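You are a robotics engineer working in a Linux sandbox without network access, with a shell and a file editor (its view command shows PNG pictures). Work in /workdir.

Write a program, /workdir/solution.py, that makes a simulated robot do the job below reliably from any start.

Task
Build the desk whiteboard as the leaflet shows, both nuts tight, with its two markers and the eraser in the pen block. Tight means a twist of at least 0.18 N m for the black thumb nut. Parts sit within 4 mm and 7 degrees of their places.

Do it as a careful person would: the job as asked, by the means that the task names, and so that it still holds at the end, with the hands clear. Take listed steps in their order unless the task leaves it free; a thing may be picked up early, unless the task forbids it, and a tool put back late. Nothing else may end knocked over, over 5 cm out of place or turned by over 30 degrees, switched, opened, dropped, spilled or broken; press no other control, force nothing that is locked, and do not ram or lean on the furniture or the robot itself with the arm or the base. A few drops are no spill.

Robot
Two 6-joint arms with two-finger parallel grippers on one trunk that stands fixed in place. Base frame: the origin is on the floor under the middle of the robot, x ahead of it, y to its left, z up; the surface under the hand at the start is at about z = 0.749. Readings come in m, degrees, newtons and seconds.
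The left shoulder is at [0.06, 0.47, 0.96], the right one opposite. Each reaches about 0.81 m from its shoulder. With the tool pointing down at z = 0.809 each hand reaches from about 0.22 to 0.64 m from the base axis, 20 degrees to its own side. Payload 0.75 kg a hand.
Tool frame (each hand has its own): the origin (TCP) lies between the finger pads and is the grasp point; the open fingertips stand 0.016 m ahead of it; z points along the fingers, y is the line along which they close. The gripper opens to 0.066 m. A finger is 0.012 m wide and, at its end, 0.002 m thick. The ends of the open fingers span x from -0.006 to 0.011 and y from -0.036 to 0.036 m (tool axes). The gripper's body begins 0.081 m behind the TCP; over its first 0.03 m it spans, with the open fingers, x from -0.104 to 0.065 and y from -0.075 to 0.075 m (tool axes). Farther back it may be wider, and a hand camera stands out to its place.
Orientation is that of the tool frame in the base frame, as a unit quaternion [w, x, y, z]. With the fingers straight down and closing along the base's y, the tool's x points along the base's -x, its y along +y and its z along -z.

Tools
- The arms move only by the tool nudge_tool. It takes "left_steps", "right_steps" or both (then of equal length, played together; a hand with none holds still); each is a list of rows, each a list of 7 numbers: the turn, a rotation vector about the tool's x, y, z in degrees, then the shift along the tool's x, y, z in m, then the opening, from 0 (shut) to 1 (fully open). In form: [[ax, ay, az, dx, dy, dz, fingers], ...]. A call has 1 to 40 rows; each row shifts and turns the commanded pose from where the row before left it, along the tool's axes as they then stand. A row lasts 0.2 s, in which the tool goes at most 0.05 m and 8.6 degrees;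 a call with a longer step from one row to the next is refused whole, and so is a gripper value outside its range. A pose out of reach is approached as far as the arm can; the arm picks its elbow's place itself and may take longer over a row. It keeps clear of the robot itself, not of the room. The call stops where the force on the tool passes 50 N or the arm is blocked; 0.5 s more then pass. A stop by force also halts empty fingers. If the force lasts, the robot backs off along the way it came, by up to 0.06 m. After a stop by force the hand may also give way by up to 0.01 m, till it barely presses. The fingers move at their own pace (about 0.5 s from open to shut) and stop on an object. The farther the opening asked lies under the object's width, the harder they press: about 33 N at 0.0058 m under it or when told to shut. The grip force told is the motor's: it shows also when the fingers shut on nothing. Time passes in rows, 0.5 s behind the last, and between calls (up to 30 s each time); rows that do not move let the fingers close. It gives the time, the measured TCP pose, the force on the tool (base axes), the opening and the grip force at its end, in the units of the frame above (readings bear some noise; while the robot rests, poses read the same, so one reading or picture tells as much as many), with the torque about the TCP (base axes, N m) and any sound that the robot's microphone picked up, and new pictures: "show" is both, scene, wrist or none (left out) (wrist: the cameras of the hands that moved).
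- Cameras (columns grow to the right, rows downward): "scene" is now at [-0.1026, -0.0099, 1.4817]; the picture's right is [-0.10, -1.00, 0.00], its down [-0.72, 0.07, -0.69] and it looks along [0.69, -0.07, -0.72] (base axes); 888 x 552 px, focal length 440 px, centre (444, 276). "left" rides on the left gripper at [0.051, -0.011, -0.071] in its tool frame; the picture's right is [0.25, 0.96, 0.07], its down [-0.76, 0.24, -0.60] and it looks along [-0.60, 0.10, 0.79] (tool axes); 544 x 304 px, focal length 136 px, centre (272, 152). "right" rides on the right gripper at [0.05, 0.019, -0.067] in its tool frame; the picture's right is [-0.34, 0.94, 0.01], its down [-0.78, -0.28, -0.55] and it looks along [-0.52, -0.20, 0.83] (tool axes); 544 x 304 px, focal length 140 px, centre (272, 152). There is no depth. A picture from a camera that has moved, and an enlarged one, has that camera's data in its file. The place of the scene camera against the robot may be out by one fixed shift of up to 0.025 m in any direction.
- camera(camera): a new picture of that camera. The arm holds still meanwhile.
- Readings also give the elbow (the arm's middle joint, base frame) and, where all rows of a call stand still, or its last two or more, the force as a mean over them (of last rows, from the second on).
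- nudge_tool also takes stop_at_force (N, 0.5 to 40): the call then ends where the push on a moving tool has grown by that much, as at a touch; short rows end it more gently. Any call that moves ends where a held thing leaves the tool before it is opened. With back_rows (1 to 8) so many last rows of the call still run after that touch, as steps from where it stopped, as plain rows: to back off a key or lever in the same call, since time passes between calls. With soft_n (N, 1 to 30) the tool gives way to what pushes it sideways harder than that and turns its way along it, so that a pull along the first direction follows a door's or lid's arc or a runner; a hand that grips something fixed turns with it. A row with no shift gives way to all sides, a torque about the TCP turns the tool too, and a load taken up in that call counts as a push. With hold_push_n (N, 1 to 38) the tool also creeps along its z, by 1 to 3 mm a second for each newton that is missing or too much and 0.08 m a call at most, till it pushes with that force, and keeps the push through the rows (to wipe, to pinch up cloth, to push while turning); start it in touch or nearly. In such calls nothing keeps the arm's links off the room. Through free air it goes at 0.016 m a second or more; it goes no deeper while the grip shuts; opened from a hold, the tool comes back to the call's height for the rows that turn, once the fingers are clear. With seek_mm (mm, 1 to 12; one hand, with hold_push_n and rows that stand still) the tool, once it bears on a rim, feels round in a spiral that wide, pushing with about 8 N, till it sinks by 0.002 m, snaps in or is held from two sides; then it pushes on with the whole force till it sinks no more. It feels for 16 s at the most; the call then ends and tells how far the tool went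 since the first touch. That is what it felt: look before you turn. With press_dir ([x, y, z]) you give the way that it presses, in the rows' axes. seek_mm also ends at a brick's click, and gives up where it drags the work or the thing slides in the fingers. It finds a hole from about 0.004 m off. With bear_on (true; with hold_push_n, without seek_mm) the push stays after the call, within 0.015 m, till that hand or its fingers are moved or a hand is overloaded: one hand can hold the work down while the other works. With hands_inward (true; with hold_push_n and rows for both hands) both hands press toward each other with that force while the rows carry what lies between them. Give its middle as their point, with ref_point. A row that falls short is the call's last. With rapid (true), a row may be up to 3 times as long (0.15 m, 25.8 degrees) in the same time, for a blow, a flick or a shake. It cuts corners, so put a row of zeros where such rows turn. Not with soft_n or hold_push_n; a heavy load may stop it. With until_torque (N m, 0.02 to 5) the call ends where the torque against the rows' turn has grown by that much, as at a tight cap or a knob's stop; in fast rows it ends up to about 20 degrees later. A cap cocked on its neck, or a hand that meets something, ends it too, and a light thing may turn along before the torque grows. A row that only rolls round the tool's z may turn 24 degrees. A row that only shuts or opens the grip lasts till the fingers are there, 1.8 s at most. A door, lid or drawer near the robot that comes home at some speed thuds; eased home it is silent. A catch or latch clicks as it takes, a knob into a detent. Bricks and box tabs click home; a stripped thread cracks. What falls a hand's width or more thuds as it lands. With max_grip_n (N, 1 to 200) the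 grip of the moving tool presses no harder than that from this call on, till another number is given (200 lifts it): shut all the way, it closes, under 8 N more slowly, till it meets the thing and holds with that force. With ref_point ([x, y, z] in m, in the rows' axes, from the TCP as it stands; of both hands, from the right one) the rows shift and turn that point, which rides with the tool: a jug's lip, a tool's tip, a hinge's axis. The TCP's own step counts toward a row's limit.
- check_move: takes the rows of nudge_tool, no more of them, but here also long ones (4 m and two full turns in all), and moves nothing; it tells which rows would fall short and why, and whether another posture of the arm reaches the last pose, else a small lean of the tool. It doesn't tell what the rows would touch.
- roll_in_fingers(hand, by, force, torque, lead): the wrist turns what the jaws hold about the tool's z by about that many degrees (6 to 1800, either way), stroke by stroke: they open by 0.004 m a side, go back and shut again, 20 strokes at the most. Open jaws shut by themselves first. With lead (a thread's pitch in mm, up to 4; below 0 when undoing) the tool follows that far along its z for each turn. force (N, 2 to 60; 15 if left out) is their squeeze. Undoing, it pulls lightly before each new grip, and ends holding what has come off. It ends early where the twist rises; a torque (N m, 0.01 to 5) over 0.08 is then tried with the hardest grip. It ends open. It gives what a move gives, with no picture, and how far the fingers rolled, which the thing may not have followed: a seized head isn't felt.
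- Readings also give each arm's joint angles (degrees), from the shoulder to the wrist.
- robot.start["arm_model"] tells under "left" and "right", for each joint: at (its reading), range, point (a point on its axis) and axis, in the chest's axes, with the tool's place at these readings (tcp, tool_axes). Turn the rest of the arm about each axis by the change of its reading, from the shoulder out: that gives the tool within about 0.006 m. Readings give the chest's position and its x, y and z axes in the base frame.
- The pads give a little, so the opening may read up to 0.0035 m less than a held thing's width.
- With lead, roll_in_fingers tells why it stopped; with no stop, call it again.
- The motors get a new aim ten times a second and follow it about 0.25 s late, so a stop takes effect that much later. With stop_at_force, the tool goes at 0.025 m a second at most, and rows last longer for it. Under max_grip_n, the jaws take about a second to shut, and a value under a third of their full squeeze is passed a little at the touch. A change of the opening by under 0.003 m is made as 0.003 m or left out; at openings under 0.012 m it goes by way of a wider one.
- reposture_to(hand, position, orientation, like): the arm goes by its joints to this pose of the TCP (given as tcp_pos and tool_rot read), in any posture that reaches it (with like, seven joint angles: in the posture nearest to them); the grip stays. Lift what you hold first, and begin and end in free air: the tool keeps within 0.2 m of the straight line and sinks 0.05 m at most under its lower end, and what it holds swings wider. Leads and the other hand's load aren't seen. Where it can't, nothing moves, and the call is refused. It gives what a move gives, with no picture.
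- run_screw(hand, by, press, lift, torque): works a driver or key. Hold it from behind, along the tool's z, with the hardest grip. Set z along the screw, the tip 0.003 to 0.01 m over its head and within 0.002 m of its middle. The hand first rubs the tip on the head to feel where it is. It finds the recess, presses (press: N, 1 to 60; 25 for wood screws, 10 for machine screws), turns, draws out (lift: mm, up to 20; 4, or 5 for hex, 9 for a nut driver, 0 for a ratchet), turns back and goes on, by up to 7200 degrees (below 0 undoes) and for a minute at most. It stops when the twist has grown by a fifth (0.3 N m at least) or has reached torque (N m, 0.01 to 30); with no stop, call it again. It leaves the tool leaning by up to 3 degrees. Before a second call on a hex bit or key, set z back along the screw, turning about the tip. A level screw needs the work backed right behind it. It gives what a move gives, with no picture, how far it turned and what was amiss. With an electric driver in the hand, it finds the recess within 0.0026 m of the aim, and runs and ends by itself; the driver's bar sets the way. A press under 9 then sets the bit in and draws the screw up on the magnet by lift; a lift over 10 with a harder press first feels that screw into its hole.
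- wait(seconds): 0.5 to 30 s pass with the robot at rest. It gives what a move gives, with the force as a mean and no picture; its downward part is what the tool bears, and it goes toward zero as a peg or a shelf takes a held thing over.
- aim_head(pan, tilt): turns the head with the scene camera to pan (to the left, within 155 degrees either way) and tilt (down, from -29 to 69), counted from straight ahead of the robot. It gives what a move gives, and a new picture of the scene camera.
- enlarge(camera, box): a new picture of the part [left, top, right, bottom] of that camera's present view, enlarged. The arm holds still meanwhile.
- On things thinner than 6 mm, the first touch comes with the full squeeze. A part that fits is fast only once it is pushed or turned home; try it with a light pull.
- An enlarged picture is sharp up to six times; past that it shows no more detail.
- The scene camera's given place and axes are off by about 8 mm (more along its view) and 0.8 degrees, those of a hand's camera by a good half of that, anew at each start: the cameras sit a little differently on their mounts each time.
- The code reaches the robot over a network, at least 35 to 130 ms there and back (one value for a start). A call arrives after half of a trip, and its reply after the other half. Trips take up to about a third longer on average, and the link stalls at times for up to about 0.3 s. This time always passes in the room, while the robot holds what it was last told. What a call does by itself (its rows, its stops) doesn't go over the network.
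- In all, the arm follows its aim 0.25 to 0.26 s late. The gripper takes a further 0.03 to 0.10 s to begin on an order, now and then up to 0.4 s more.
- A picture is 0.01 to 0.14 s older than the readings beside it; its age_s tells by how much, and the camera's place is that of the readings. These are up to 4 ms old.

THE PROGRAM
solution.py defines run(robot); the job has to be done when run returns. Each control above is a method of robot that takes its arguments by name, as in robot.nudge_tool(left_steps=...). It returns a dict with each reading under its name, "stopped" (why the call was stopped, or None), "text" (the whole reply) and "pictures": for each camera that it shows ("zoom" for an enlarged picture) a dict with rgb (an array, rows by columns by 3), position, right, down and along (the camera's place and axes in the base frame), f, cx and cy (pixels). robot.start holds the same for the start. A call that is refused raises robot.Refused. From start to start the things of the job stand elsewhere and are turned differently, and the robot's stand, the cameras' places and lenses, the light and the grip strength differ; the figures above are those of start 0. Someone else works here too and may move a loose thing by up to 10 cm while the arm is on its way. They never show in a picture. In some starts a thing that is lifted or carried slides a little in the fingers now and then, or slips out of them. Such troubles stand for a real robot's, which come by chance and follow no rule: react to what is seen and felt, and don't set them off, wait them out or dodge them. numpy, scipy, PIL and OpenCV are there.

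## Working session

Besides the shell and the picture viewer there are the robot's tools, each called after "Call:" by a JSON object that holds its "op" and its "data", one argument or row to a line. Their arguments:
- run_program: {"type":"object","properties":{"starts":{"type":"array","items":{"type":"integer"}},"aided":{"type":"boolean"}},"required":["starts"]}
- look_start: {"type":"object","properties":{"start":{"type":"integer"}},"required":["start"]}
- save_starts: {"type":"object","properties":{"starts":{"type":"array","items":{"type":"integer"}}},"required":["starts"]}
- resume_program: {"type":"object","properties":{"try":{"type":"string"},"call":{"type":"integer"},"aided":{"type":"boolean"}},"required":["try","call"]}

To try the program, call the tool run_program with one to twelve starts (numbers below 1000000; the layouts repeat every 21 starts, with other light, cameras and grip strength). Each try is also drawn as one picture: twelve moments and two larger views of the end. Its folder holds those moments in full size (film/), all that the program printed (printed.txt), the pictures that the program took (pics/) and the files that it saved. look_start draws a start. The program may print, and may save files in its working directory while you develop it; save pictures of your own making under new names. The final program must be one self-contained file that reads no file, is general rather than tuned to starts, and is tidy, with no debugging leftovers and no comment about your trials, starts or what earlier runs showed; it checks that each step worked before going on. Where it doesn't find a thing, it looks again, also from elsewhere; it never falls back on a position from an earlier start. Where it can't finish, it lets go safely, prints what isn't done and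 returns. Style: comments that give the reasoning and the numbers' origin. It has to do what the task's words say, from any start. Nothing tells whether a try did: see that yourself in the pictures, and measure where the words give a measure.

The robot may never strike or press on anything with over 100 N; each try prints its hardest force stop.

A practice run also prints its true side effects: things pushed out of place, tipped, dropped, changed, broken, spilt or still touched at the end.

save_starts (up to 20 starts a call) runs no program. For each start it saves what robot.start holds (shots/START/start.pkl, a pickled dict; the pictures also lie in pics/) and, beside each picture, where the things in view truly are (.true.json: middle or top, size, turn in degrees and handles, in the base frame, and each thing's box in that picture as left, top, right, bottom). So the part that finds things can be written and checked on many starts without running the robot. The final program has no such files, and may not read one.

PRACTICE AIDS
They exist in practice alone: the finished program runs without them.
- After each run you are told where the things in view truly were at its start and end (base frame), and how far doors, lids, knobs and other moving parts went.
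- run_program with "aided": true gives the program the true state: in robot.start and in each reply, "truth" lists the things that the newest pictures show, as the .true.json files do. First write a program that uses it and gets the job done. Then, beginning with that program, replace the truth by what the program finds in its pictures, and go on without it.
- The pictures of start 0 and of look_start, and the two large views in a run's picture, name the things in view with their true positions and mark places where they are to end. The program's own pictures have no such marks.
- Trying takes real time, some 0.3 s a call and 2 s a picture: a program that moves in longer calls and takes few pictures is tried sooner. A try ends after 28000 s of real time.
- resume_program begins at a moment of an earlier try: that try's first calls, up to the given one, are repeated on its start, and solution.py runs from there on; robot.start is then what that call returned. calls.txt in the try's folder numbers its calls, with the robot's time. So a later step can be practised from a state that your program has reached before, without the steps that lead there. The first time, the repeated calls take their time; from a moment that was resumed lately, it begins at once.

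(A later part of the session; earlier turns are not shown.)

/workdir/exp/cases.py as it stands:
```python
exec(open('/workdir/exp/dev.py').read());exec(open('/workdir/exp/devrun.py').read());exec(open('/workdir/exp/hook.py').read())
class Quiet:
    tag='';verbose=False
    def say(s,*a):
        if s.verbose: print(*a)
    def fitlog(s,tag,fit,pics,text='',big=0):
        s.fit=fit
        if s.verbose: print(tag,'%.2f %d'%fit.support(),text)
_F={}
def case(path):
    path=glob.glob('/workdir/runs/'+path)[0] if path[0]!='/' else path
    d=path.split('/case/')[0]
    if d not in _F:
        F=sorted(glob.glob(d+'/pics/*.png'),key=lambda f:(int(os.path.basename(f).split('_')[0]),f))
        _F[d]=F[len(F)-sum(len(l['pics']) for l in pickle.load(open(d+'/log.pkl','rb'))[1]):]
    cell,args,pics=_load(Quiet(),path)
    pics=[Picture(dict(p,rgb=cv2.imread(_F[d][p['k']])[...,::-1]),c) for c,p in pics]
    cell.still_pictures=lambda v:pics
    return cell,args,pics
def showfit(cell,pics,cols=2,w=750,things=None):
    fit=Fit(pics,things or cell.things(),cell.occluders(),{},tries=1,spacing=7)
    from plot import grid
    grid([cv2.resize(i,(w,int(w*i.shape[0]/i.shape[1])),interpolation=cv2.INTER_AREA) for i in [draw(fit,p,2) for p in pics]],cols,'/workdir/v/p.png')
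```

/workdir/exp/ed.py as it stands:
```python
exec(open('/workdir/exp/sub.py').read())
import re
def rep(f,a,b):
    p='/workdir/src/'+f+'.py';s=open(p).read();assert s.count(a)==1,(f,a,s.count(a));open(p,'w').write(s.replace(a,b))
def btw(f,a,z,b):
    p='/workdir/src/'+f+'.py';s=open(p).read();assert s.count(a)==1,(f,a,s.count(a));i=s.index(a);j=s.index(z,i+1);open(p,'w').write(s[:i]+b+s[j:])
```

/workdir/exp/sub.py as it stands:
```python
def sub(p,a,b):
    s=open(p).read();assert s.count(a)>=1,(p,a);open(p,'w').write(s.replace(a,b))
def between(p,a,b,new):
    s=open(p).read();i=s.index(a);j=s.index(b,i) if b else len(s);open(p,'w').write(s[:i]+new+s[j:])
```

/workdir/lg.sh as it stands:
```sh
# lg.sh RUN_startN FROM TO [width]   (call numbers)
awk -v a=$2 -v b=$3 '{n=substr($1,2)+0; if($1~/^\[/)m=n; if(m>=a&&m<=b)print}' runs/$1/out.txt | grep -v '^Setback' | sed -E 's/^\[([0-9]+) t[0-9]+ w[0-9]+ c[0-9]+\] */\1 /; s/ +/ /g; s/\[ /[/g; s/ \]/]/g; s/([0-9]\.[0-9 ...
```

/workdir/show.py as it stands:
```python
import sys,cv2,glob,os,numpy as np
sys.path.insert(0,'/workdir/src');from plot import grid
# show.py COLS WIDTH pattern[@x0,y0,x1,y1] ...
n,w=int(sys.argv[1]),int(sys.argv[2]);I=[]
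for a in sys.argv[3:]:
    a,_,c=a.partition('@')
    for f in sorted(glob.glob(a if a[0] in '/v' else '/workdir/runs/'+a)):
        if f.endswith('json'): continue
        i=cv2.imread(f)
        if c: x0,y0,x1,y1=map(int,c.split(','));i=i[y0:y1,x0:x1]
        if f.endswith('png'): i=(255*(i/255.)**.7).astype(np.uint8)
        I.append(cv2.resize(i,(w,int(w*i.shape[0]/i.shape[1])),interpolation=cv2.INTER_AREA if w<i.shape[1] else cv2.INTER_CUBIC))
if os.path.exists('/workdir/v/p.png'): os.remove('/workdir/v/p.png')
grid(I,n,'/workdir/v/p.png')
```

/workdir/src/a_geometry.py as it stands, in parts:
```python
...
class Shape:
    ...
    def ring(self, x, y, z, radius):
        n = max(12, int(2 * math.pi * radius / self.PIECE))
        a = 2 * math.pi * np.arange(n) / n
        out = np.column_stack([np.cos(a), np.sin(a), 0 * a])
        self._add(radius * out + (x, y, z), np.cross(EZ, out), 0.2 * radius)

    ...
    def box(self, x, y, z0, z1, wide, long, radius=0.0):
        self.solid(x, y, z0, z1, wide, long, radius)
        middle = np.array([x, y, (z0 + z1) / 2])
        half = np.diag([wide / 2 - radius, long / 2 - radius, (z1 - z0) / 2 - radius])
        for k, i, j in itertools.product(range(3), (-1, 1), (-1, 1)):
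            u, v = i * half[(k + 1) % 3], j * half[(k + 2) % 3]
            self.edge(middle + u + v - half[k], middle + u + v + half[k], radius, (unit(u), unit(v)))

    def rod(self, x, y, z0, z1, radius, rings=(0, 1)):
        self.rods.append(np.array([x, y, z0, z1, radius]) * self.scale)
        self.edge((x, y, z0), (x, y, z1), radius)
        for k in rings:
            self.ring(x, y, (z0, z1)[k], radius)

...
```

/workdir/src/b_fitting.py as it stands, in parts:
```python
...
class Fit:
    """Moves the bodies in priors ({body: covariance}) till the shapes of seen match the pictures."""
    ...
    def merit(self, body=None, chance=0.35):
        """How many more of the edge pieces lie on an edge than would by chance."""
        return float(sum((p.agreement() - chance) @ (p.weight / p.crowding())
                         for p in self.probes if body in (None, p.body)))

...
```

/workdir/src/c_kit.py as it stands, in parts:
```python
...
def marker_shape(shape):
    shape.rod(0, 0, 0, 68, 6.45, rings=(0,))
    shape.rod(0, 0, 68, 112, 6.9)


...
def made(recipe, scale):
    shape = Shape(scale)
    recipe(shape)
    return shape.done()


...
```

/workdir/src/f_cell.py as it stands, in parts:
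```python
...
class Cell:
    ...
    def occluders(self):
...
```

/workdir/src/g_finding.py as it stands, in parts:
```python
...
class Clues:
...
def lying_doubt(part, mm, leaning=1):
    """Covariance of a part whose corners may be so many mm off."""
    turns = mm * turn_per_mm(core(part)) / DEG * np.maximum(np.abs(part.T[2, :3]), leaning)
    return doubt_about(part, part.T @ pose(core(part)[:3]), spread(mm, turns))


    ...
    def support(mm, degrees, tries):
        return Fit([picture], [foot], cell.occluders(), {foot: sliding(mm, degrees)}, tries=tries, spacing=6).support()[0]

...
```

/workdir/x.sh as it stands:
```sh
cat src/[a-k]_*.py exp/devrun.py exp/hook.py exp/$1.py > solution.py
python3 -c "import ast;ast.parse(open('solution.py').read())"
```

```bash
cd /workdir && cat > /tmp/t1.py <<'EOF'
exec(open('/workdir/exp/cases.py').read())
def er(r,felt=True):
    def f(shape):
        shape.box(0, 0, 7, 32, 25.6, 59.6, r)
        shape.box(0, 0, 0, 7, 25.4, 58.6)
    return f
def mk(rings,z=68,top=None):
    def f(shape):
        shape.rod(0, 0, 0, z, 6.45, rings=(0,))
        shape.rod(0, 0, z, 112 if top is None else 112-top, 6.9,rings=rings)
        if top: shape.ring(0,0,112,6.9-top)
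    return f
V={'eraser':[er(1.9),er(2.7),er(3.5)],'marker':[mk((0,1)),mk((1,)),mk((),68,1.2),mk((0,1),70)]}
R={k:[] for k in V}
for run in ('032_start87','032_start103','029_start109'):
  for f in sorted(glob.glob('/workdir/runs/%s/case/*.pkl'%run))[-50:]:
    if not any(t in f for t in ('held','take','inspect')): continue
    try: cell,args,pics=case(f)
    except Exception as e: continue
    P=[p for p in (args[0] if isinstance(args,tuple) and isinstance(args[0],dict) else []) if getattr(p,'recipe',None) in (eraser_shape,marker_shape)]
    if not P: continue
    p=P[0];k='eraser' if p.recipe is eraser_shape else 'marker';L=p.local;row=[]
    for v in V[k]:
        p.local=L;p.shape=made(v,cell.scale)
        fit=Fit(pics,[p],cell.occluders(),{p:lying_doubt(p,1.5)},tries=10,spacing=5)
        row+=[fit.support(p)[0],fit.merit()]
    R[k].append(row);print(run,os.path.basename(f),k,np.round(row,2))
for k in R: print(k,np.mean(R[k],0).round(3))
EOF
OMP_NUM_THREADS=1 python3 /tmp/t1.py 2>&1 | tail -30
```

```text
032_start87 1309_take.pkl eraser [ 0.73 50.69  0.69 41.24  0.69 44.84]
032_start87 1318_held.pkl eraser [ 0.83 65.18  0.78 59.62  0.7  49.77]
032_start87 1371_take.pkl marker [ 0.8  27.22  0.91 25.65  0.68 13.49  0.84 29.38]
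032_start87 1378_held.pkl marker [ 0.93 22.32  0.94 21.25  0.89 17.31  0.93 22.27]
032_start87 1429_take.pkl marker [ 0.67 29.45  0.74 29.5   0.7  25.9   0.69 29.75]
032_start87 1436_held.pkl marker [ 0.76 32.49  0.86 34.61  0.81 30.44  0.79 34.66]
032_start87 1613_take.pkl marker [ 0.81 41.66  0.89 42.52  0.73 34.23  0.81 42.36]
032_start87 1624_held.pkl marker [ 0.78 30.11  0.8  29.54  0.74 26.09  0.76 29.59]
032_start103 1421_take.pkl eraser [ 0.71 56.17  0.74 61.46  0.74 60.44]
032_start103 1429_held.pkl eraser [ 0.79 54.43  0.78 50.43  0.73 41.06]
032_start103 1492_take.pkl marker [ 0.57 22.13  0.57 21.12  0.5  11.42  0.59 25.5 ]
032_start103 1499_held.pkl marker [ 0.63 24.15  0.64 21.09  0.68 24.16  0.63 24.54]
032_start103 1550_take.pkl marker [ 0.67 34.65  0.73 37.17  0.67 30.56  0.7  39.99]
032_start103 1558_held.pkl marker [ 0.67 26.02  0.72 25.35  0.75 29.24  0.67 26.22]
032_start103 1562_held.pkl marker [ 0.66 37.33  0.72 39.9   0.76 44.28  0.65 37.1 ]
032_start103 1581_held.pkl marker [ 0.82 49.23  0.83 47.88  0.88 49.74  0.79 48.15]
029_start109 1073_take.pkl eraser [ 0.66 82.86  0.63 71.65  0.63 73.33]
029_start109 1080_held.pkl eraser [ 0.68 74.44  0.63 68.3   0.52 39.22]
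029_start109 1128_take.pkl marker [ 0.88 44.33  0.91 38.97  0.88 37.97  0.88 44.88]
029_start109 1135_held.pkl marker [ 0.78 32.73  0.82 33.33  0.81 31.33  0.71 30.34]
029_start109 1184_take.pkl marker [ 0.79 45.82  0.83 43.7   0.87 49.43  0.77 43.36]
029_start109 1191_held.pkl marker [ 0.78 37.01  0.87 38.88  0.86 36.54  0.8  39.67]
eraser [ 0.73 63.96  0.71 58.78  0.67 51.44]
marker [ 0.75 33.54  0.8  33.15  0.76 30.76  0.75 34.24]
```

```bash
cd /workdir && python3 - <<'EOF'
exec(open('/workdir/exp/ed.py').read())
rep('c_kit','''    shape.rod(0, 0, 0, 68, 6.45, rings=(0,))
    shape.rod(0, 0, 68, 112, 6.9)''','''    shape.rod(0, 0, 0, 69, 6.45, rings=(0,))
    shape.rod(0, 0, 69, 112, 6.9, rings=(1,))           # the cap tapers into the barrel, without an edge''')
EOF
for r in 032_start87 032_start103; do ls -l --time-style=full-iso runs/$r/case | sed -n '2p;$p' | awk '{print $7,$9}'; ls runs/$r/pics/*.png | wc -l; done; cat all.sh ms.sh; df -h /workdir | tail -1; du -sh runs
```

```text
14:38:13.443206979 0093_look.pkl
15:55:43.532882370 1658_seated.pkl
777
14:39:05.788530469 0142_look.pkl
15:59:06.489301874 1611_seated.pkl
732
export OMP_NUM_THREADS=1
echo ${@:-0 1 2 3 4 5 6 7 8 9 10 11 12 34 14 15 16 17 18 19} | tr ' ' '\n' | xargs -P2 -n1 python3 /workdir/exp/mock.py
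for i in ${@:-0 1 2 3 4 5 6 7 8 9 10 11 12 34 14 15 16 17 18 19}; do echo -n "$i: $(grep -c ===== /tmp/mock$i/out.txt) ho$(grep -c 'hand over' /tmp/mock$i/out.txt) as$(grep -c 'aside' /tmp/mock$i/out.txt) sw$(grep swing /tmp/mock$i/out.txt | awk '{printf " %s/%s",$7,$9}') $(tail -1 /tmp/mock$i/out.txt | cut -d' ' -f4) | "; grep 'SETBACK\|CRASH' /tmp/mock$i/out.txt | cut -c1-200 | head -1; done
/dev/vda        252G  7.3G   74G   9% /
3.8G	runs
```

```bash
cd /workdir && sh x.sh full && timeout 575 sh all.sh > /tmp/all.txt 2>&1; sh ms.sh
```

```text
0: 14 ho5 as0 sw 72/30 136/0 c41] | 1: 14 ho9 as0 sw 40/30 56/30 c53] | 2: 14 ho6 as1 sw 72/30 88/15 c46] | 3: 14 ho6 as1 sw 80/15 72/30 c36] | 4: 14 ho3 as0 sw 136/0 48/30 c26] | 5: 14 ho9 as0 sw 64/30 72/30 c52] | 6: 14 ho6 as0 sw 120/15 48/45 c35] | 7: 14 ho9 as1 sw 72/30 56/45 c56] | 8: 14 ho4 as1 sw 72/30 136/0 c47] | 9: 14 ho7 as1 sw 64/30 96/15 c44] | 10: 14 ho6 as0 sw 80/30 64/15 c40] | 11: 14 ho8 as1 sw 72/30 80/30 c39] | 12: 14 ho6 as0 sw 80/30 120/15 c40] | 34: 14 ho8 as1 sw 56/30 72/30 c35] | 14: 14 ho10 as1 sw 56/45 72/30 c105] | 15: 14 ho7 as0 sw 88/15 64/45 c39] | 16: 14 ho5 as1 sw 136/0 64/45 c38] | 17: 14 ho7 as2 sw 56/45 80/15 c90] | 18: 14 ho7 as1 sw 80/15 64/15 c46] | 19: 14 ho8 as1 sw 56/60 72/15 c81] | 
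```

```bash
cd /workdir && cp -r src bak/src_1630
```

```text
(no output)
```

Call:
{"op": "run_program", "data": {
  "starts": [98,93]
}}

```text
start 98: the program ran to its end; ended at 1949 s after 1330 calls; force stops 0; side effects: none; picture: runs/033_start98/film.png
truly, at the start (base frame, m): grooved post middle [0.571, 0.267, 0.858], turned -88.0 degrees; grooved post middle [0.494, 0.262, 0.858], turned -176.0 degrees; cross rail middle [0.475, 0.217, 0.77], turned -178.0 degrees; cork strip middle [0.508, -0.35, 0.77], turned -179.0 degrees; cross rail middle [0.461, 0.169, 0.77], turned 170.0 degrees; white panel middle [0.518, -0.392, 0.804], turned -176.0 degrees; top bar middle [0.497, 0.111, 0.769], turned -178.0 degrees; yellow sign middle [0.386, -0.243, 0.775], turned 94.0 degrees; pen block middle [0.394, -0.079, 0.767], turned -71.0 degrees; slim blue marker middle [0.356, 0.253, 0.811], turned 44.0 degrees; slim red marker middle [0.418, 0.257, 0.811], turned -128.0 degrees; green eraser middle [0.623, -0.271, 0.769], turned -166.0 degrees; black thumb nut middle [0.667, -0.18, 0.754], turned -92.0 degrees; black thumb nut middle [0.54, -0.46, 0.752], turned -141.0 degrees; framing board middle [0.497, -0.073, 0.763], turned -86.0 degrees; memo board foot middle [0.554, -0.069, 0.774], turned -86.0 degrees
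truly, at the end (base frame, m): grooved post middle [0.597, -0.181, 0.873], turned -86.0 degrees; grooved post middle [0.58, 0.047, 0.873], turned 92.0 degrees; cross rail middle [0.589, -0.067, 0.847], turned -86.0 degrees; cork strip middle [0.589, -0.067, 0.824], turned -86.0 degrees; cross rail middle [0.589, -0.067, 0.8], turned -86.0 degrees; white panel middle [0.589, -0.066, 0.904], turned 94.0 degrees; top bar middle [0.589, -0.066, 0.96], turned 94.0 degrees; yellow sign middle [0.588, -0.066, 0.973], turned -86.0 degrees; pen block middle [0.394, -0.079, 0.767], turned -71.0 degrees; slim blue marker middle [0.356, 0.253, 0.811], turned 44.0 degrees; slim red marker middle [0.418, 0.257, 0.811], turned -128.0 degrees; green eraser middle [0.623, -0.271, 0.769], turned -166.0 degrees; black thumb nut middle [0.58, 0.05, 0.973], turned 155.0 degrees; black thumb nut middle [0.538, -0.282, 0.761], turned -49.0 degrees; times key middle [0.516, 0.727, 0.761], slid to -0.0 (shut 0.0, open 0.002); minus key middle [0.494, 0.74, 0.761], slid to -0.0 (shut 0.0, open 0.002)
truly, parts that move: times key slides from 0 (shut) to 2 (open) mm: -0 at the start, -0 to -0 on the way, -0 at the end; plus key slides from 0 (shut) to 2 (open) mm: -0 at the start, -0 to -0 on the way, -0 at the end; minus key slides from 0 (shut) to 2 (open) mm: -0 at the start, -0 to -0 on the way, -0 at the end

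start 93: the program ran to its end; ended at 2244 s after 1537 calls; force stops 0; side effects: none; picture: runs/033_start93/film.png
truly, at the start (base frame, m): grooved post middle [0.498, 0.289, 0.861], turned 98.0 degrees; grooved post middle [0.419, 0.282, 0.861], turned -175.0 degrees; cross rail middle [0.393, 0.219, 0.769], turned 9.0 degrees; cork strip middle [0.47, -0.324, 0.77], turned -160.0 degrees; cross rail middle [0.409, 0.172, 0.769], turned -175.0 degrees; white panel middle [0.458, -0.396, 0.805], turned -175.0 degrees; top bar middle [0.413, 0.123, 0.768], turned -175.0 degrees; pen block middle [0.377, -0.083, 0.766], turned -87.0 degrees; slim blue marker middle [0.276, 0.27, 0.812], turned -56.0 degrees; slim red marker middle [0.34, 0.275, 0.812], turned -145.0 degrees; green eraser middle [0.279, -0.136, 0.768], turned 71.0 degrees; black thumb nut middle [0.327, -0.16, 0.76], turned -120.0 degrees; black thumb nut middle [0.6, -0.215, 0.76], turned 44.0 degrees; framing board middle [0.43, -0.065, 0.762], turned -85.0 degrees; memo board foot middle [0.489, -0.06, 0.773], turned -85.0 degrees
truly, at the end (base frame, m): grooved post middle [0.513, 0.062, 0.877], turned 93.0 degrees; grooved post middle [0.535, -0.175, 0.877], turned -85.0 degrees; cross rail middle [0.524, -0.057, 0.801], turned 95.0 degrees; cork strip middle [0.524, -0.056, 0.825], turned 95.0 degrees; cross rail middle [0.524, -0.056, 0.85], turned 95.0 degrees; white panel middle [0.524, -0.056, 0.909], turned -85.0 degrees; top bar middle [0.524, -0.056, 0.967], turned 95.0 degrees; yellow sign middle [0.524, -0.057, 0.981], turned 95.0 degrees; pen block middle [0.454, -0.063, 0.782], turned -85.0 degrees; slim blue marker middle [0.449, -0.008, 0.828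], turned -126.0 degrees; slim red marker middle [0.452, -0.047, 0.828], turned -29.0 degrees; green eraser middle [0.458, -0.102, 0.8], turned -85.0 degrees; black thumb nut middle [0.535, -0.178, 0.98], turned -138.0 degrees; black thumb nut middle [0.513, 0.065, 0.98], turned -153.0 degrees; small whiteboard middle [0.558, 0.5, 0.747], turned -77.0 degrees; plus key middle [0.509, 0.731, 0.76], slid to -0.0 (shut 0.0, open 0.002)
truly, parts that move: plus key slides from 0 (shut) to 2 (open) mm: -0 at the start, -0 to -0 on the way, -0 at the end; minus key slides from 0 (shut) to 2 (open) mm: -0 at the start, -0 to -0 on the way, -0 at the end
```

```bash
cd /workdir; cat runs/033_start98/printed.txt | tail -20; echo; cat runs/033_start93/printed.txt | tail; python3 exp/brief.py 033 | cut -c1-220
```

```text
## runs/033_start93
 left post   133  59s ho 0 arr 1 ent 1 wig 0 least 0.50 insp 0.48 slid 2/1 lag 4 seat -0.3/1.00 foot 0 -0 -0 
 right post  187  93s ho 1 arr 6 ent 1 wig 0 least 0.58 insp 0.76 slid 1/0 lag 3 seat -0.9/1.00 foot 0 -0 -0 
 lower rail  267 153s ho 1 arr 2 ent 1 wig 4 least 0.64 insp 0.66 slid 1/2 lag 11 seat 0.2/1.00 foot 0 0 0 
 cork        371 142s ho 1 arr 6 ent 1 wig 4 least 0.69 insp 0.74 slid 1/1 lag 5 seat -1.1/1.00 foot 0 0 0 
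 upper rail  476 129s ho 1 arr 3 ent 1 wig 0 least 0.59 insp 0.67 slid 1/1 lag 3 seat 0.8/1.00 foot 1 0 0 
 panel       574 101s ho 1 arr 2 ent 1 wig 0 least 0.70 insp 0.70 slid 0/0 lag 2 seat 0.8/1.00 foot 0 0 0 
 bar         661  96s ho 1 arr 1 ent 1 wig 1 least 0.73 insp 0.70 slid 0/3 lag 4 seat -0.2/1.00 foot 0 0 0 
 sign        745 178s ho 1 arr 4 ent 2 wig 0 least 0.69 insp 0.87 slid 8/4 lag 7 seat -1.5/1.00 foot 0 0 0 SB 2
 left nut    905 456s ho 0 arr 4 ent 2 wig 6 least 0.51 insp 0.69 slid 3/2 lag 4 seat 1.0/1.00 -4.5/1.00 foot 0 0 0 
 right nut   1119 304s ho 0 arr 2 ent 1 wig 0 least 0.55 insp 0.67 slid 1/1 lag 2 seat 0.2/1.00 -4.9/1.00 foot 0 0 0 
 block       1249  93s ho 1 arr 3 ent 1 wig 0 least 0.68 insp 0.77 slid 0/0 lag 3 seat 0.4/1.00 foot 0 0 0 
 eraser      1329  69s ho 0 arr 4 ent 1 wig 0 least 0.57 insp 0.71 slid 1/7 lag 3 seat -0.0/1.00 foot 0 0 0 
 blue marker 1383 113s ho 0 arr 10 ent 2 wig 1 least 0.30 insp 0.82 slid 4/2 lag 13 seat -0.1/1.00 foot 1 0 0 SB 1
 red marker  1481  73s ho 0 arr 5 ent 1 wig 0 least 0.40 insp 0.57 slid 2/1 lag 10 seat -0.7/1.00 foot 1 -0 0 
## runs/033_start98
 left post   134  67s ho 0 arr 4 ent 1 wig 0 least 0.54 insp 0.71 slid 1/1 lag 2 seat -0.3/1.00 foot 0 -0 -0 
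 right post  194 170s ho 1 arr 3 ent 1 wig 0 least 0.55 insp 0.73 slid 1/2 lag 3 seat -0.6/1.00 foot 0 0 -0 SB 1
 lower rail  317 134s ho 1 arr 1 ent 1 wig 5 least 0.57 insp 0.59 slid 2/1 lag 10 seat 0.7/1.00 foot 1 -0 0 
 cork        413 135s ho 1 arr 6 ent 1 wig 0 least 0.69 insp 0.70 slid 1/1 lag 6 seat -0.9/1.00 foot 1 -0 0 
 upper rail  502 115s ho 1 arr 1 ent 1 wig 0 least 0.58 insp 0.64 slid 2/1 lag 3 seat 0.4/1.00 foot 1 -0 0 
 panel       589 102s ho 1 arr 2 ent 1 wig 0 least 0.58 insp 0.69 slid 1/0 lag 3 seat 0.5/1.00 foot 1 -0 0 
 bar         683  92s ho 1 arr 2 ent 1 wig 0 least 0.70 insp 0.74 slid 2/0 lag 3 seat -0.2/1.00 foot 1 -0 0 
 sign        776 133s ho 2 arr 1 ent 1 wig 0 least 0.37 insp 0.82 slid 3/3 lag 2 seat -1.3/1.00 foot 1 -0 0 
 left nut    878 490s ho 0 arr 5 ent 1 wig 0 least 0.45 insp 0.57 slid 1/1 lag 2 seat 0.4/1.00 -4.9/1.00 foot 1 -0 0 
 right nut   1072 334s ho 0 arr 5 ent 4 wig 9 least 0.55 insp 0.62 slid 4/1 lag 7 seat 1.1/0.00 -5.7/0.00 -1.4/0.00 foot 2 -0 0 SB 7
```

```bash
cd /workdir && ls runs/033_start98 | head -20; grep -n SETBACK runs/033_start9*/out.txt | cut -c1-250; sh lg.sh 033_start98 "right nut" zzz 200 | cut -c1-200 | grep -v arrive | head -150
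```

```text
calls.txt
case
film
film.png
fit
log.pkl
out.txt
pics
printed.txt
solution.py
state_bar_770.pkl
state_cal_80.pkl
state_cork_496.pkl
state_left_nut_1066.pkl
state_left_post_188.pkl
state_lower_rail_407.pkl
state_panel_677.pkl
state_right_post_311.pkl
state_sign_872.pkl
state_upper_rail_583.pkl
runs/033_start93/out.txt:563:[770 t991 w1631 c116] SETBACK it found no way there; nothing moved _answer:54 < call:68 < call:2925 < call:3005 < command:1013 < travel:1090 < go:1402 < bring:2639 < build_in:2758 < step:2777 < <lambda>:2886 < persist:284
runs/033_start93/out.txt:567:[782 t1004 w1650 c117] SETBACK it found no way there; nothing moved _answer:54 < call:68 < call:2925 < call:3005 < command:1013 < travel:1090 < go:1402 < bring:2639 < step:2779 < <lambda>:2886 < persist:2849
runs/033_start93/out.txt:1019:[1433 t2116 w4213 c169] SETBACK the blue marker is not to be made out in the fingers measure_load:2397 < aim_at_seat:2428 < enter:2459 < lower:2502 < insert:2529 < bring:2647 < build_in:2758 < step:2777 < <lambda>:2886 <
runs/033_start98/out.txt:142:[201 t254 w344 c44] SETBACK the post is not where it was seen inspect:1867 < fetch:2739 < step:2777 < <lambda>:2886 < persist:2849
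runs/033_start98/out.txt:881:[1206 t1751 w3280 c179] SETBACK the nut does not go in lower:2513 < insert:2529 < bring:2647 < build_in:2758 < step:2777 < <lambda>:2886 < persist:2849
runs/033_start98/out.txt:912:[1245 t1789 w3353 c183] SETBACK the nut is not in its place step:2782 < <lambda>:2886 < persist:2849
runs/033_start98/out.txt:961:[1265 t1801 w3393 c205] SETBACK no grip on the nut leads to its place take:2354 < bring:2624 < build_in:2758 < step:2777 < <lambda>:2886 < persist:2849
runs/033_start98/out.txt:1002:[1280 t1833 w3442 c225] SETBACK no grip on the nut leads to its place take:2354 < bring:2624 < build_in:2758 < step:2777 < <lambda>:2886 < persist:2849
runs/033_start98/out.txt:1041:[1297 t1865 w3490 c244] SETBACK no grip on the nut leads to its place take:2354 < bring:2624 < build_in:2758 < step:2777 < <lambda>:2886 < persist:2849
runs/033_start98/out.txt:1079:[1312 t1896 w3537 c264] SETBACK no grip on the nut leads to its place take:2354 < bring:2624 < build_in:2758 < step:2777 < <lambda>:2886 < persist:2849
runs/033_start98/out.txt:1117:[1327 t1926 w3583 c283] SETBACK no grip on the nut leads to its place take:2354 < bring:2624 < build_in:2758 < step:2777 < <lambda>:2886 < persist:2849awk: fatal: cannot open file `-v' for reading: No such file or directory
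```

```bash
cd /workdir && sed -n 795,962p runs/033_start98/out.txt | grep -v -E "arrive|spot|usual" | sed 's/ w[0-9]* c[0-9]*\]/]/' | cut -c1-190
```

```text
[1121 t1669]     mates [ 0.    0.    0.   -0.03 -0.1   0.07] [-0.17  0.06 -0.    0.    0.   -0.08]
[1121 t1669]     inside? err [-0.5  -1.14  4.06  0.15 -0.17 -0.17] F [14.  8.  2.] M [ 0.04  0.14 -0.01] gap 23.4 h 3.8 keys [ 0.  -0.8  0. ]
[1122 t1674]     wiggle err [-0.71 -2.26  3.77  0.15 -0.3  -0.09] F [17. 10.  4.] M [-0.02  0.21 -0.01] gap 23.4 h 3.8 keys [-0.72 -2.17  0.  ]
[1127 t1676]   fit survey inside sup 0.67 512 nut 0.74 77 post 0.72 86 bar 0.81 277 trim[ 0.86 -0.91  0.23  0.06  0.13 -0.  ]
[1127 t1676]     slid [-0.04 -0.01  0.09 -0.09 -0.05  0.02] least 0.59
[1127 t1676]     mates [ 0.    0.    0.   -0.09 -0.31 -0.32] [-0.5   0.15 -0.    0.   -0.   -0.25]
[1127 t1676]     inside? err [-0.82 -2.36  3.82  0.14 -0.29 -0.09] F [17. 11.  3.] M [-0.02  0.21  0.01] gap 23.4 h 3.7 keys [ 0.33 -2.7   0.  ]
[1130 t1679]     foot [-0.34 -0.06  0.01] [ 1.24 -0.13  0.43] 0.86
[1134 t1681]   fit survey inside sup 0.72 506 nut 0.76 76 post 0.71 110 bar 0.85 317 trim[ 0.51 -0.66  0.54  0.02  0.1   0.01]
[1134 t1681]     slid [ 0.12  0.02 -0.23  0.13  0.21 -0.03] least 0.61
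[1134 t1681]     mates [ 0.    0.    0.    0.11  0.63 -0.4 ] [ 1.03 -0.18  0.01 -0.   -0.    0.51]
[1135 t1683]     near err [-1.04  0.15  2.22 -0.    0.15  0.14] F [8. 4. 4.] M [-0.19  0.15 -0.05] gap 23.4 h 17.9 keys [-1.1   0.25 -0.  ]
[1139 t1685]   fit survey near sup 0.73 516 nut 0.79 78 post 0.70 128 bar 0.84 312 trim[ 0.94 -1.33  0.27  0.01  0.09  0.01]
[1139 t1685]     slid [-0.09 -0.03  0.14  0.01 -0.16 -0.  ] least 0.71
[1139 t1685]     mates [ 0.    0.    0.   -0.11 -0.11  0.23] [-0.18  0.18 -0.   -0.    0.   -0.08]
[1140 t1687]     entry err [-0.32 -0.02  0.16 -0.14 -0.09 -0.02] F [19. 11.  2.] M [-0.07  0.25 -0.05] gap 23.4 h 8.9 keys [-0.28 -0.06  0.  ]
[1141 t1689]     to 0 err [ 0.39 -0.33  3.74  0.08 -0.61 -0.12] F [15. 10.  4.] M [-0.11  0.13  0.01] gap 23.4 h 3.8 keys [ 0.64 -0.37  0.  ]
[1145 t1690]   fit survey inside sup 0.69 495 nut 0.76 77 post 0.74 85 bar 0.78 274 trim[ 0.79 -1.07  0.29  0.07  0.12  0.02]
[1145 t1690]     slid [ 0.06 -0.01 -0.06  0.01 -0.08 -0.  ] least 0.65
[1145 t1690]     mates [ 0.    0.    0.   -0.    0.14  0.08] [ 0.22  0.01 -0.    0.   -0.    0.11]
[1145 t1690]     inside? err [ 0.49 -0.5   3.77  0.1  -0.6  -0.  ] F [15. 10.  3.] M [-0.04 -0.11  0.01] gap 23.4 h 3.9 keys [ 0.06 -0.23  0.  ]
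[1146 t1695]     wiggle err [ 0.41 -0.71  3.96  0.29 -0.45  0.11] F [14.  9.  6.] M [-0.01  0.23  0.  ] gap 23.4 h 4.0 keys [ 0.55 -0.62  0.  ]
[1151 t1697]   fit survey inside sup 0.72 497 nut 0.78 78 post 0.73 90 bar 0.80 277 trim[ 0.87 -0.97  0.1   0.04  0.09  0.01]
[1151 t1697]     slid [-0.03  0.02  0.03 -0.06 -0.    0.02] least 0.61
[1151 t1697]     mates [ 0.    0.    0.    0.07 -0.15 -0.12] [-0.25 -0.11  0.   -0.   -0.   -0.13]
[1151 t1697]     inside? err [ 0.4  -0.71  3.84  0.33 -0.47  0.06] F [16. 10.  5.] M [-0.02  0.27 -0.03] gap 23.4 h 3.7 keys [ 1.26 -0.28  0.  ]
[1152 t1702]     wiggle err [ 0.39 -1.71  3.64  0.01 -0.16 -0.09] F [17. 10.  2.] M [0.1  0.09 0.01] gap 23.4 h 3.7 keys [ 0.35 -1.75  0.  ]
[1157 t1704]   fit survey inside sup 0.70 498 nut 0.74 78 post 0.69 84 bar 0.79 272 trim[ 1.   -0.8   0.06  0.09  0.11 -0.04]
[1157 t1704]     slid [-0.04 -0.    0.11 -0.09 -0.11  0.02] least 0.59
[1157 t1704]     mates [ 0.    0.    0.   -0.17  0.09 -0.15] [ 0.15  0.28 -0.    0.    0.    0.08]
[1157 t1704]     inside? err [-0.07 -1.67  3.63 -0.09 -0.26 -0.16] F [18. 10.  4.] M [-0.03  0.26 -0.04] gap 23.4 h 3.5 keys [-0.2  -2.11  0.  ]
[1158 t1709]     wiggle err [ 0.64 -1.16  3.62  0.16 -0.52  0.02] F [18. 10.  4.] M [0.1  0.   0.03] gap 23.4 h 3.7 keys [ 0.78 -1.17  0.  ]
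[1163 t1711]   fit survey inside sup 0.72 476 nut 0.76 78 post 0.82 69 bar 0.79 271 trim[ 0.87 -1.3   0.2   0.06  0.12 -0.01]
[1163 t1711]     slid [ 0.02  0.   -0.05  0.04  0.06 -0.01] least 0.62
[1163 t1711]     mates [ 0.    0.    0.    0.06  0.44 -0.06] [ 0.71 -0.1  -0.   -0.   -0.    0.35]
[1163 t1711]     inside? err [ 0.63 -1.07  3.62  0.17 -0.52  0.03] F [18. 10.  3.] M [ 0.14 -0.09  0.04] gap 23.4 h 3.9 keys [-1.   -1.25  0.  ]
[1166 t1714]     foot [-0.01  0.01  0.  ] [ 1.24 -0.13  0.43] 0.85
[1170 t1716]   fit survey inside sup 0.69 507 nut 0.76 78 post 0.69 126 bar 0.81 300 trim[ 0.96 -1.18 -0.16  0.07  0.13 -0.03]
[1170 t1716]     slid [-0.06 -0.06  0.05  0.33 -0.12 -0.07] least 0.65
[1170 t1716]     mates [-0.    0.    0.    0.04 -0.48 -0.09] [-0.78 -0.06  0.   -0.    0.   -0.39]
[1171 t1718]     near err [-0.64 -0.31  1.65  0.06 -0.16  0.03] F [18. 11.  3.] M [-0.09  0.26 -0.05] gap 23.4 h 17.4 keys [-0.59 -0.24  0.  ]
[1175 t1720]   fit survey near sup 0.72 519 nut 0.78 78 post 0.70 128 bar 0.83 313 trim[ 1.41 -1.29  0.24  0.09  0.11 -0.02]
[1175 t1720]     slid [ 0.    0.01  0.01 -0.06  0.1   0.02] least 0.68
[1175 t1720]     mates [0.   0.   0.   0.02 0.03 0.09] [ 0.05 -0.04  0.    0.   -0.    0.02]
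[1176 t1722]     entry err [-0.43  0.22  4.15 -0.05 -0.28 -0.05] F [15.  8.  4.] M [-0.04  0.29 -0.03] gap 23.4 h 12.9 keys [-0.29  0.2  -0.  ]
[1177 t1724]     to 0 err [ 0.45 -0.07  3.53  0.08 -0.55 -0.16] F [16. 10.  5.] M [-0.01  0.22 -0.04] gap 23.4 h 3.6 keys [ 0.7  -0.12  0.  ]
[1181 t1726]   fit survey inside sup 0.70 499 nut 0.74 78 post 0.78 89 bar 0.77 274 trim[ 1.08 -1.06  0.4   0.13  0.16 -0.01]
[1181 t1726]     slid [ 0.12  0.05 -0.18 -0.13  0.06  0.03] least 0.61
[1181 t1726]     mates [0.   0.   0.   0.05 0.2  0.21] [ 0.33 -0.08 -0.   -0.   -0.    0.16]
[1181 t1726]     inside? err [ 0.65 -0.5   3.43  0.07 -0.52 -0.05] F [11.  7.  3.] M [-0.1   0.   -0.05] gap 23.4 h 3.8 keys [-0.42 -0.06 -0.  ]
[1182 t1730]     wiggle err [ 0.08 -0.57  3.88  0.3  -0.35  0.04] F [5. 3. 2.] M [ 0.26 -0.25  0.  ] gap 23.4 h 3.9 keys [ 0.19 -0.45  0.  ]
[1187 t1733]   fit survey inside sup 0.72 497 nut 0.75 78 post 0.77 90 bar 0.79 273 trim[ 0.77 -1.08  0.37  0.07  0.15  0.05]
[1187 t1733]     slid [ 0.01 -0.02 -0.01  0.02 -0.07 -0.  ] least 0.63
[1187 t1733]     mates [0.   0.   0.   0.07 0.15 0.04] [ 0.24 -0.12 -0.    0.   -0.    0.11]
[1187 t1733]     inside? err [ 0.08 -0.57  3.88  0.3  -0.35  0.04] F [8. 4. 3.] M [ 0.24 -0.16  0.01] gap 23.4 h 3.9 keys [-0.62 -0.19  0.  ]
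[1188 t1737]     wiggle err [ 0.14 -0.95  3.93  0.14 -0.49 -0.09] F [17. 10.  5.] M [ 0.01  0.22 -0.02] gap 23.4 h 4.0 keys [ 0.27 -0.92  0.  ]
[1193 t1740]   fit survey inside sup 0.71 487 nut 0.75 78 post 0.76 83 bar 0.81 271 trim[ 0.67 -1.13  0.33  0.07  0.17  0.01]
[1193 t1740]     slid [-0.01  0.01  0.   -0.07 -0.09  0.02] least 0.61
[1193 t1740]     mates [ 0.    0.    0.   -0.07  0.11  0.12] [ 0.17  0.12 -0.    0.    0.    0.09]
[1193 t1740]     inside? err [ 0.14 -0.95  3.93  0.14 -0.49 -0.09] F [9. 6. 1.] M [ 0.05 -0.24  0.03] gap 23.4 h 4.0 keys [-0.23 -1.17  0.  ]
[1194 t1744]     wiggle err [ 0.35 -1.77  3.99  0.22 -0.29 -0.09] F [9. 4. 0.] M [ 0.03  0.14 -0.01] gap 23.4 h 4.0 keys [ 0.33 -1.72  0.  ]
[1199 t1747]   fit survey inside sup 0.70 508 nut 0.77 79 post 0.70 91 bar 0.81 281 trim[ 0.82 -0.95  0.12  0.04  0.15  0.  ]
[1199 t1747]     slid [ 0.03 -0.02 -0.04  0.1   0.01 -0.02] least 0.64
[1199 t1747]     mates [ 0.    0.    0.   -0.04 -0.59 -0.25] [-0.95  0.06  0.   -0.   -0.   -0.47]
[1199 t1747]     inside? err [ 0.1  -0.78  4.02  0.29 -0.32 -0.09] F [14.  8.  3.] M [-0.08  0.29 -0.03] gap 23.4 h 3.9 keys [ 2.41 -0.87  0.  ]
[1202 t1750]     foot [-0.    0.01 -0.01] [ 1.24 -0.12  0.43] 0.85
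[1206 t1751]   fit survey inside sup 0.72 522 nut 0.76 79 post 0.70 123 bar 0.82 310 trim[ 1.12 -1.46  0.21  0.05  0.16 -0.04]
[1206 t1751]     slid [-0.11 -0.02  0.18  0.05 -0.13 -0.01] least 0.66
[1206 t1751]     mates [0.   0.   0.   0.04 0.1  0.11] [ 0.16 -0.07  0.   -0.    0.    0.08]
Setback: the nut does not go in
[1206 t1751] SETBACK the nut does not go in lower:2513 < insert:2529 < bring:2647 < build_in:2758 < step:2777 < <lambda>:2886 < persist:2849
[1217 t1760]     foot [0.35 0.05 0.01] [ 1.58 -0.07  0.44] 0.75
[1217 t1760]   build right 0.9 end [0. 0.] [27. 34. 50.  4. 69. -9.]
[1222 t1767]   fit survey hover sup 0.70 537 nut 0.77 68 post 0.64 112 bar 0.87 295 trim[ 1.41 -1.46  0.05  0.09  0.25 -0.09]
[1222 t1767]     slid [-0.09 -0.03  0.1  -0.07  0.35  0.02] least 0.66
[1222 t1767]     mates [-0.   -0.    0.    0.02 -0.14 -0.16] [-0.22 -0.04 -0.   -0.   -0.   -0.11]
[1223 t1770]     near err [-0.66 -0.93  2.48 -0.28  0.29  0.15] F [18.  9.  4.] M [-0.05  0.26  0.03] gap 23.0 h 18.2 keys [-0.87 -0.98  0.  ]
[1227 t1771]   fit survey near sup 0.69 564 nut 0.72 70 post 0.71 128 bar 0.82 317 trim[ 1.64 -1.25 -0.13  0.09  0.29 -0.01]
[1227 t1771]     slid [ 0.03  0.02 -0.01  0.01 -0.16 -0.  ] least 0.56
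[1227 t1771]     mates [ 0.    0.    0.   -0.01  0.01  0.01] [0.01 0.02 0.   0.   0.   0.01]
[1228 t1774]     entry err [-0.75 -0.04  1.52  0.16  0.   -0.01] F [19. 11.  4.] M [-0.16  0.25  0.  ] gap 23.0 h 10.3 keys [-0.74  0.09 -0.  ]
[1229 t1776]     to 0 err [ 0.5  -0.65  3.25  0.29 -0.44 -0.13] F [18.  9.  5.] M [-0.13  0.22  0.01] gap 23.0 h 3.3 keys [ 0.68 -0.59  0.  ]
[1233 t1777]   fit survey inside sup 0.72 527 nut 0.71 80 post 0.74 81 bar 0.83 283 trim[ 1.32 -0.71 -0.13  0.08  0.24  0.04]
[1233 t1777]     slid [ 0.02  0.04 -0.02 -0.13 -0.2   0.03] least 0.55
[1233 t1777]     mates [ 0.    0.    0.   -0.14  0.22 -0.04] [ 0.36  0.23 -0.   -0.   -0.    0.19]
[1233 t1777]     inside? err [ 0.5  -0.65  3.25  0.29 -0.44 -0.13] F [16.  8.  5.] M [-0.16  0.2   0.  ] gap 23.0 h 3.4 keys [-0.35 -0.44  0.  ]
[1235 t1780]     pressed err [ 0.97 -1.15  6.49  0.35 -0.68 -0.35] F [2. 0. 6.] M [-0.02  0.26  0.  ] gap 23.0 h 3.6 keys [ 1.21 -1.15  0.  ]
[1237 t1782]   !! nudge_tool ['heard: thud']
[1237 t1782]     open err [ 0.26 -0.82  2.41 -0.02 -0.27 -0.26] F [ 8.  4. -3.] M [-0.04 -0.09  0.01] gap 32.4
[1240 t1787]     foot [-0.3  -0.01 -0.01] [ 1.28 -0.08  0.43] 0.85
[1244 t1789]   fit survey seated sup 0.73 1557 nut 0.17 145 post 0.76 208 bar 0.95 463
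[1244 t1789]     evident 0.17 0.15 colour 0.00
[1244 t1789]   seated [-0.09 -0.65  1.11 -0.08  0.38 -0.  ] h 1.1 sup 0 least 0.00
[1245 t1789]     evident 0.22 0.19 colour 0.03
[1245 t1789]   fit hanging sup 0.22 60 
[1245 t1789]   seated [-0.42 -1.15 -5.73  1.33  0.17  0.  ] h -5.7 sup 0 least 0.00
Setback: the nut is not in its place
[1245 t1789] SETBACK the nut is not in its place step:2782 < <lambda>:2886 < persist:2849
[1248 t1791]     foot [-0.04 -0.02  0.  ] [ 1.25 -0.11  0.43] 0.84
[1252 t1793]   fit survey seated sup 0.72 1547 nut 0.18 147 post 0.78 197 bar 0.96 447
[1252 t1793]     evident 0.18 0.10 colour 0.01
[1252 t1793]   seated [-0.22 -0.3  -1.45 -0.08 -0.72  0.  ] h -1.4 sup 0 least 0.00
[1253 t1793]     evident 0.18 0.14 colour 0.01
[1253 t1793]   fit hanging sup 0.18 59 
[1253 t1793]   seated [-0.01  0.09 -5.23 -0.8   0.39 -0.  ] h -5.2 sup 0 least 0.00
[1259 t1793]     foot [0.33 0.05 0.01] [ 1.58 -0.06  0.44] 0.77
[1259 t1793]   search nut m 6.7 s 0.62 True  [ -32. -221.    7.] up [-0. -0. -1.]
[1262 t1799]   fit survey look sup 0.71 248  trim[-0.29 -0.06 -0.76 -0.09  0.36  0.06]
[1265 t1801]   fit inspect nut sup 0.61 115 [11, 3] least 0.578 hand 0.533 [ 0.16 -0.16 -0.97 -0.59  1.53  0.82]
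[1265 t1801]   search nut m 10.1 s 0.64 True lean [ -33. -221.   10.] up [ 0.12 -0.05 -0.99]
[1265 t1801]   search nut m 5.6 s 0.59 True lean [ -34. -224.    9.] up [-0.01 -0.08 -1.  ]
[1265 t1801]   fit inspect nut sup 0.61 116 [11, 11, 2, 6, 4] least 0.572 hand 0.508 [ 0.19 -0.14 -0.99 -0.72  1.2   6.18]
[1265 t1801]   plan nut direct inf take 7.0 build [ inf 1.12] best inf
[1265 t1801]   aside nut inf None
[1265 t1801]   plan nut direct inf take 7.0 build [ inf 1.12] best inf
Setback: no grip on the nut leads to its place
[1265 t1801] SETBACK no grip on the nut leads to its place take:2354 < bring:2624 < build_in:2758 < step:2777 < <lambda>:2886 < persist:2849
[1274 t1826]     foot [ 0.02 -0.03  0.  ] [ 1.59 -0.09  0.45] 0.77
```

```bash
cd /workdir && ls runs/033_start98/fit | grep -E "^(1145|1233|1139|0[89][0-9][0-9].*inside)" ; grep -n "right nut" runs/033_start98/out.txt; sed -n 735,794p runs/033_start98/out.txt | grep -v -E "arrive|spot|usual|mates" | sed 's/ w[0-9]* c[0-9]*\]/]/' | cut -c1-190 | head -36; python3 show.py 1 1500 '033_start98/fit/1145*'
```

```text
0864_survey_inside.jpg
0920_survey_inside.jpg
1139_survey_near.jpg
1145_survey_inside.jpg
1233_survey_inside.jpg
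746:[1066 t1615 w2892 c162] ===== right nut
1118:Giving up, as no grip on the nut leads to its place. Not done: right nut, block, eraser, blue marker, red marker
[1041 t1559]     turns 7 sq 21 h -4.6 twist 0.070 err [ 0.33 -1.04  2.16  0.2   0.34  1.07] F [-18.   9.  -2.] M [-0.16 -0.29  0.22] gap 23.4
[1043 t1570]     turns 7 sq 21 h -4.7 twist 0.060 err [-0.02 -1.44  1.61 -0.    0.38  1.41] F [-19.  10.  -1.] M [ 0.01 -0.14  0.21] gap 23.4
[1045 t1580]     turns 7 sq 21 h -4.9 twist 0.060 err [ 0.41 -1.61  1.57  0.12  0.47  1.26] F [-19.   9.  -2.] M [-0.21 -0.15  0.21] gap 23.8
[1047 t1591]     turns 7 sq 21 h -5.0 twist 0.400 err [ 0.53 -0.75  2.13 -0.28  0.61  1.91] F [-19.   9.  -1.] M [-0.05 -0.28  0.55] gap 23.8
[1052 t1597]   fit survey nut sup 0.69 408 nut 0.64 62 post 0.79 82 bar 0.87 220 trim[-0.55 -0.69  0.4  -0.03 -0.1   0.09]
[1054 t1602]     turns 4 sq 21 h -5.0 twist 0.610 err [ 1.12  0.46  0.85 -0.9   1.23  2.16] F [-16.  10.  -0.] M [-0.08 -0.33  0.57] gap 23.4
[1058 t1612]     foot [-0.03  0.02 -0.03] [ 1.24 -0.15  0.42] 0.87
[1062 t1614]     crept
[1066 t1615]   fit survey seated sup 0.74 1468 nut 0.71 153 post 0.76 268 bar 0.95 483
[1066 t1615]     evident 0.71 0.64 colour 0.98
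[1066 t1615]   seated [-0.56 -0.06  0.1   0.17  0.34 -0.  ] h -4.9 sup 0 least 1.00
[1066 t1615] ===== right nut
[1072 t1615]     foot [ 0.34  0.08 -0.01] [ 1.58 -0.07  0.42] 0.77
[1075 t1621]     crept
[1077 t1622]   fit survey look sup 0.77 124  trim[-0.6  -0.68 -0.79  0.02 -0.    0.05]
[1080 t1623]   fit inspect nut sup 0.70 99 [17, -2] least 0.657 hand 0.661 [ 0.88 -0.66 -0.62 -0.71 -0.4   0.62]
[1080 t1623]   search nut m 11.1 s 0.68 True  [ -42. -408.   -2.] up [ 0. -0.  1.]
[1080 t1623]   search nut m 11.8 s 0.63 True  [ -42. -409.   -2.] up [-0. -0.  1.]
[1080 t1623]   fit inspect nut sup 0.69 99 [17, 16, -2, 16, -2] least 0.648 hand 0.658 [ 0.91 -0.7  -0.64 -0.86 -0.56  1.3 ]
[1080 t1623]   plan nut direct 4.1 take 1.5 build [ inf 1.12] best 4.1 right [-0.   -0.   10.03] z [ 0.25 -0.43 -0.87] y [0.87 0.5  0.  ] span 25
[1080 t1623]   plan nut direct 4.1 take 1.5 build [ inf 1.12] best 4.1 right [-0.   -0.   10.03] z [ 0.25 -0.43 -0.87] y [0.87 0.5  0.  ] span 25
[1081 t1627]     pre err [-1.91 -1.33  3.24  0.09  0.43  0.01] F [-10.  -3.   4.] M [ 0.23 -0.18  0.04] gap 40.2
[1085 t1628]   fit survey take sup 0.83 649 nut 0.66 80 trim[ 0.09 -0.42 -1.39  0.18  0.37 -0.06]
[1085 t1628]     moved [ 0.27 -0.2  -0.41 -0.61  0.11  0.01] least 0.62
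[1086 t1630]     near err [-1.85 -0.04  2.88  0.27  0.35 -0.1 ] F [-0.  0.  3.] M [-0.05  0.21 -0.18] gap 40.2
[1087 t1632]     at err [-1.89 -0.88  2.25 -0.26 -0.21 -0.21] F [3. 2. 4.] M [-0.06  0.2  -0.21] gap 40.2
[1089 t1635]     shut on 24.8 err [-0.93  0.1   1.45  0.   -0.05  0.37] F [3. 1. 3.] M [-0.01  0.17 -0.22] gap 23.8
[1090 t1637]     lifted err [-3.12 -1.37 -1.97 -0.43  0.9   0.22] F [ 4.  1. -8.] M [ 0.07 -0.22  0.19] gap 23.8
[1093 t1638]   fit survey held sup 0.85 486 nut 0.84 47 trim[ 0.19 -0.38 -1.3   0.18  0.36 -0.07]
[1093 t1638]     slid [-2.88 -1.34  4.1   0.16 -1.48 -0.05] least 0.66
[1093 t1638]   build right 0.9 end [0. 0.] [30. 33. 51. -5. 68. 11.]
[1098 t1645]   fit survey hover sup 0.71 466 nut 0.84 71 post 0.57 113 bar 0.92 294 trim[ 0.63 -1.21  0.43  0.08  0.1  -0.02]
[1098 t1645]     slid [-0.05 -0.09  0.06  0.35  0.23 -0.07] least 0.74
[1099 t1648]     near err [-0.04 -0.48  1.43  0.05  0.28 -0.26] F [19. 12.  3.] M [-0.05  0.32 -0.01] gap 23.8 h 17.1 keys [-0.19 -0.49  0.  ]
[1103 t1649]   fit survey near sup 0.73 518 nut 0.78 79 post 0.70 129 bar 0.84 312 trim[ 0.94 -1.36  0.32  0.06  0.11 -0.02]
[1103 t1649]     slid [ 0.05  0.04 -0.03 -0.05 -0.15  0.01] least 0.70
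```

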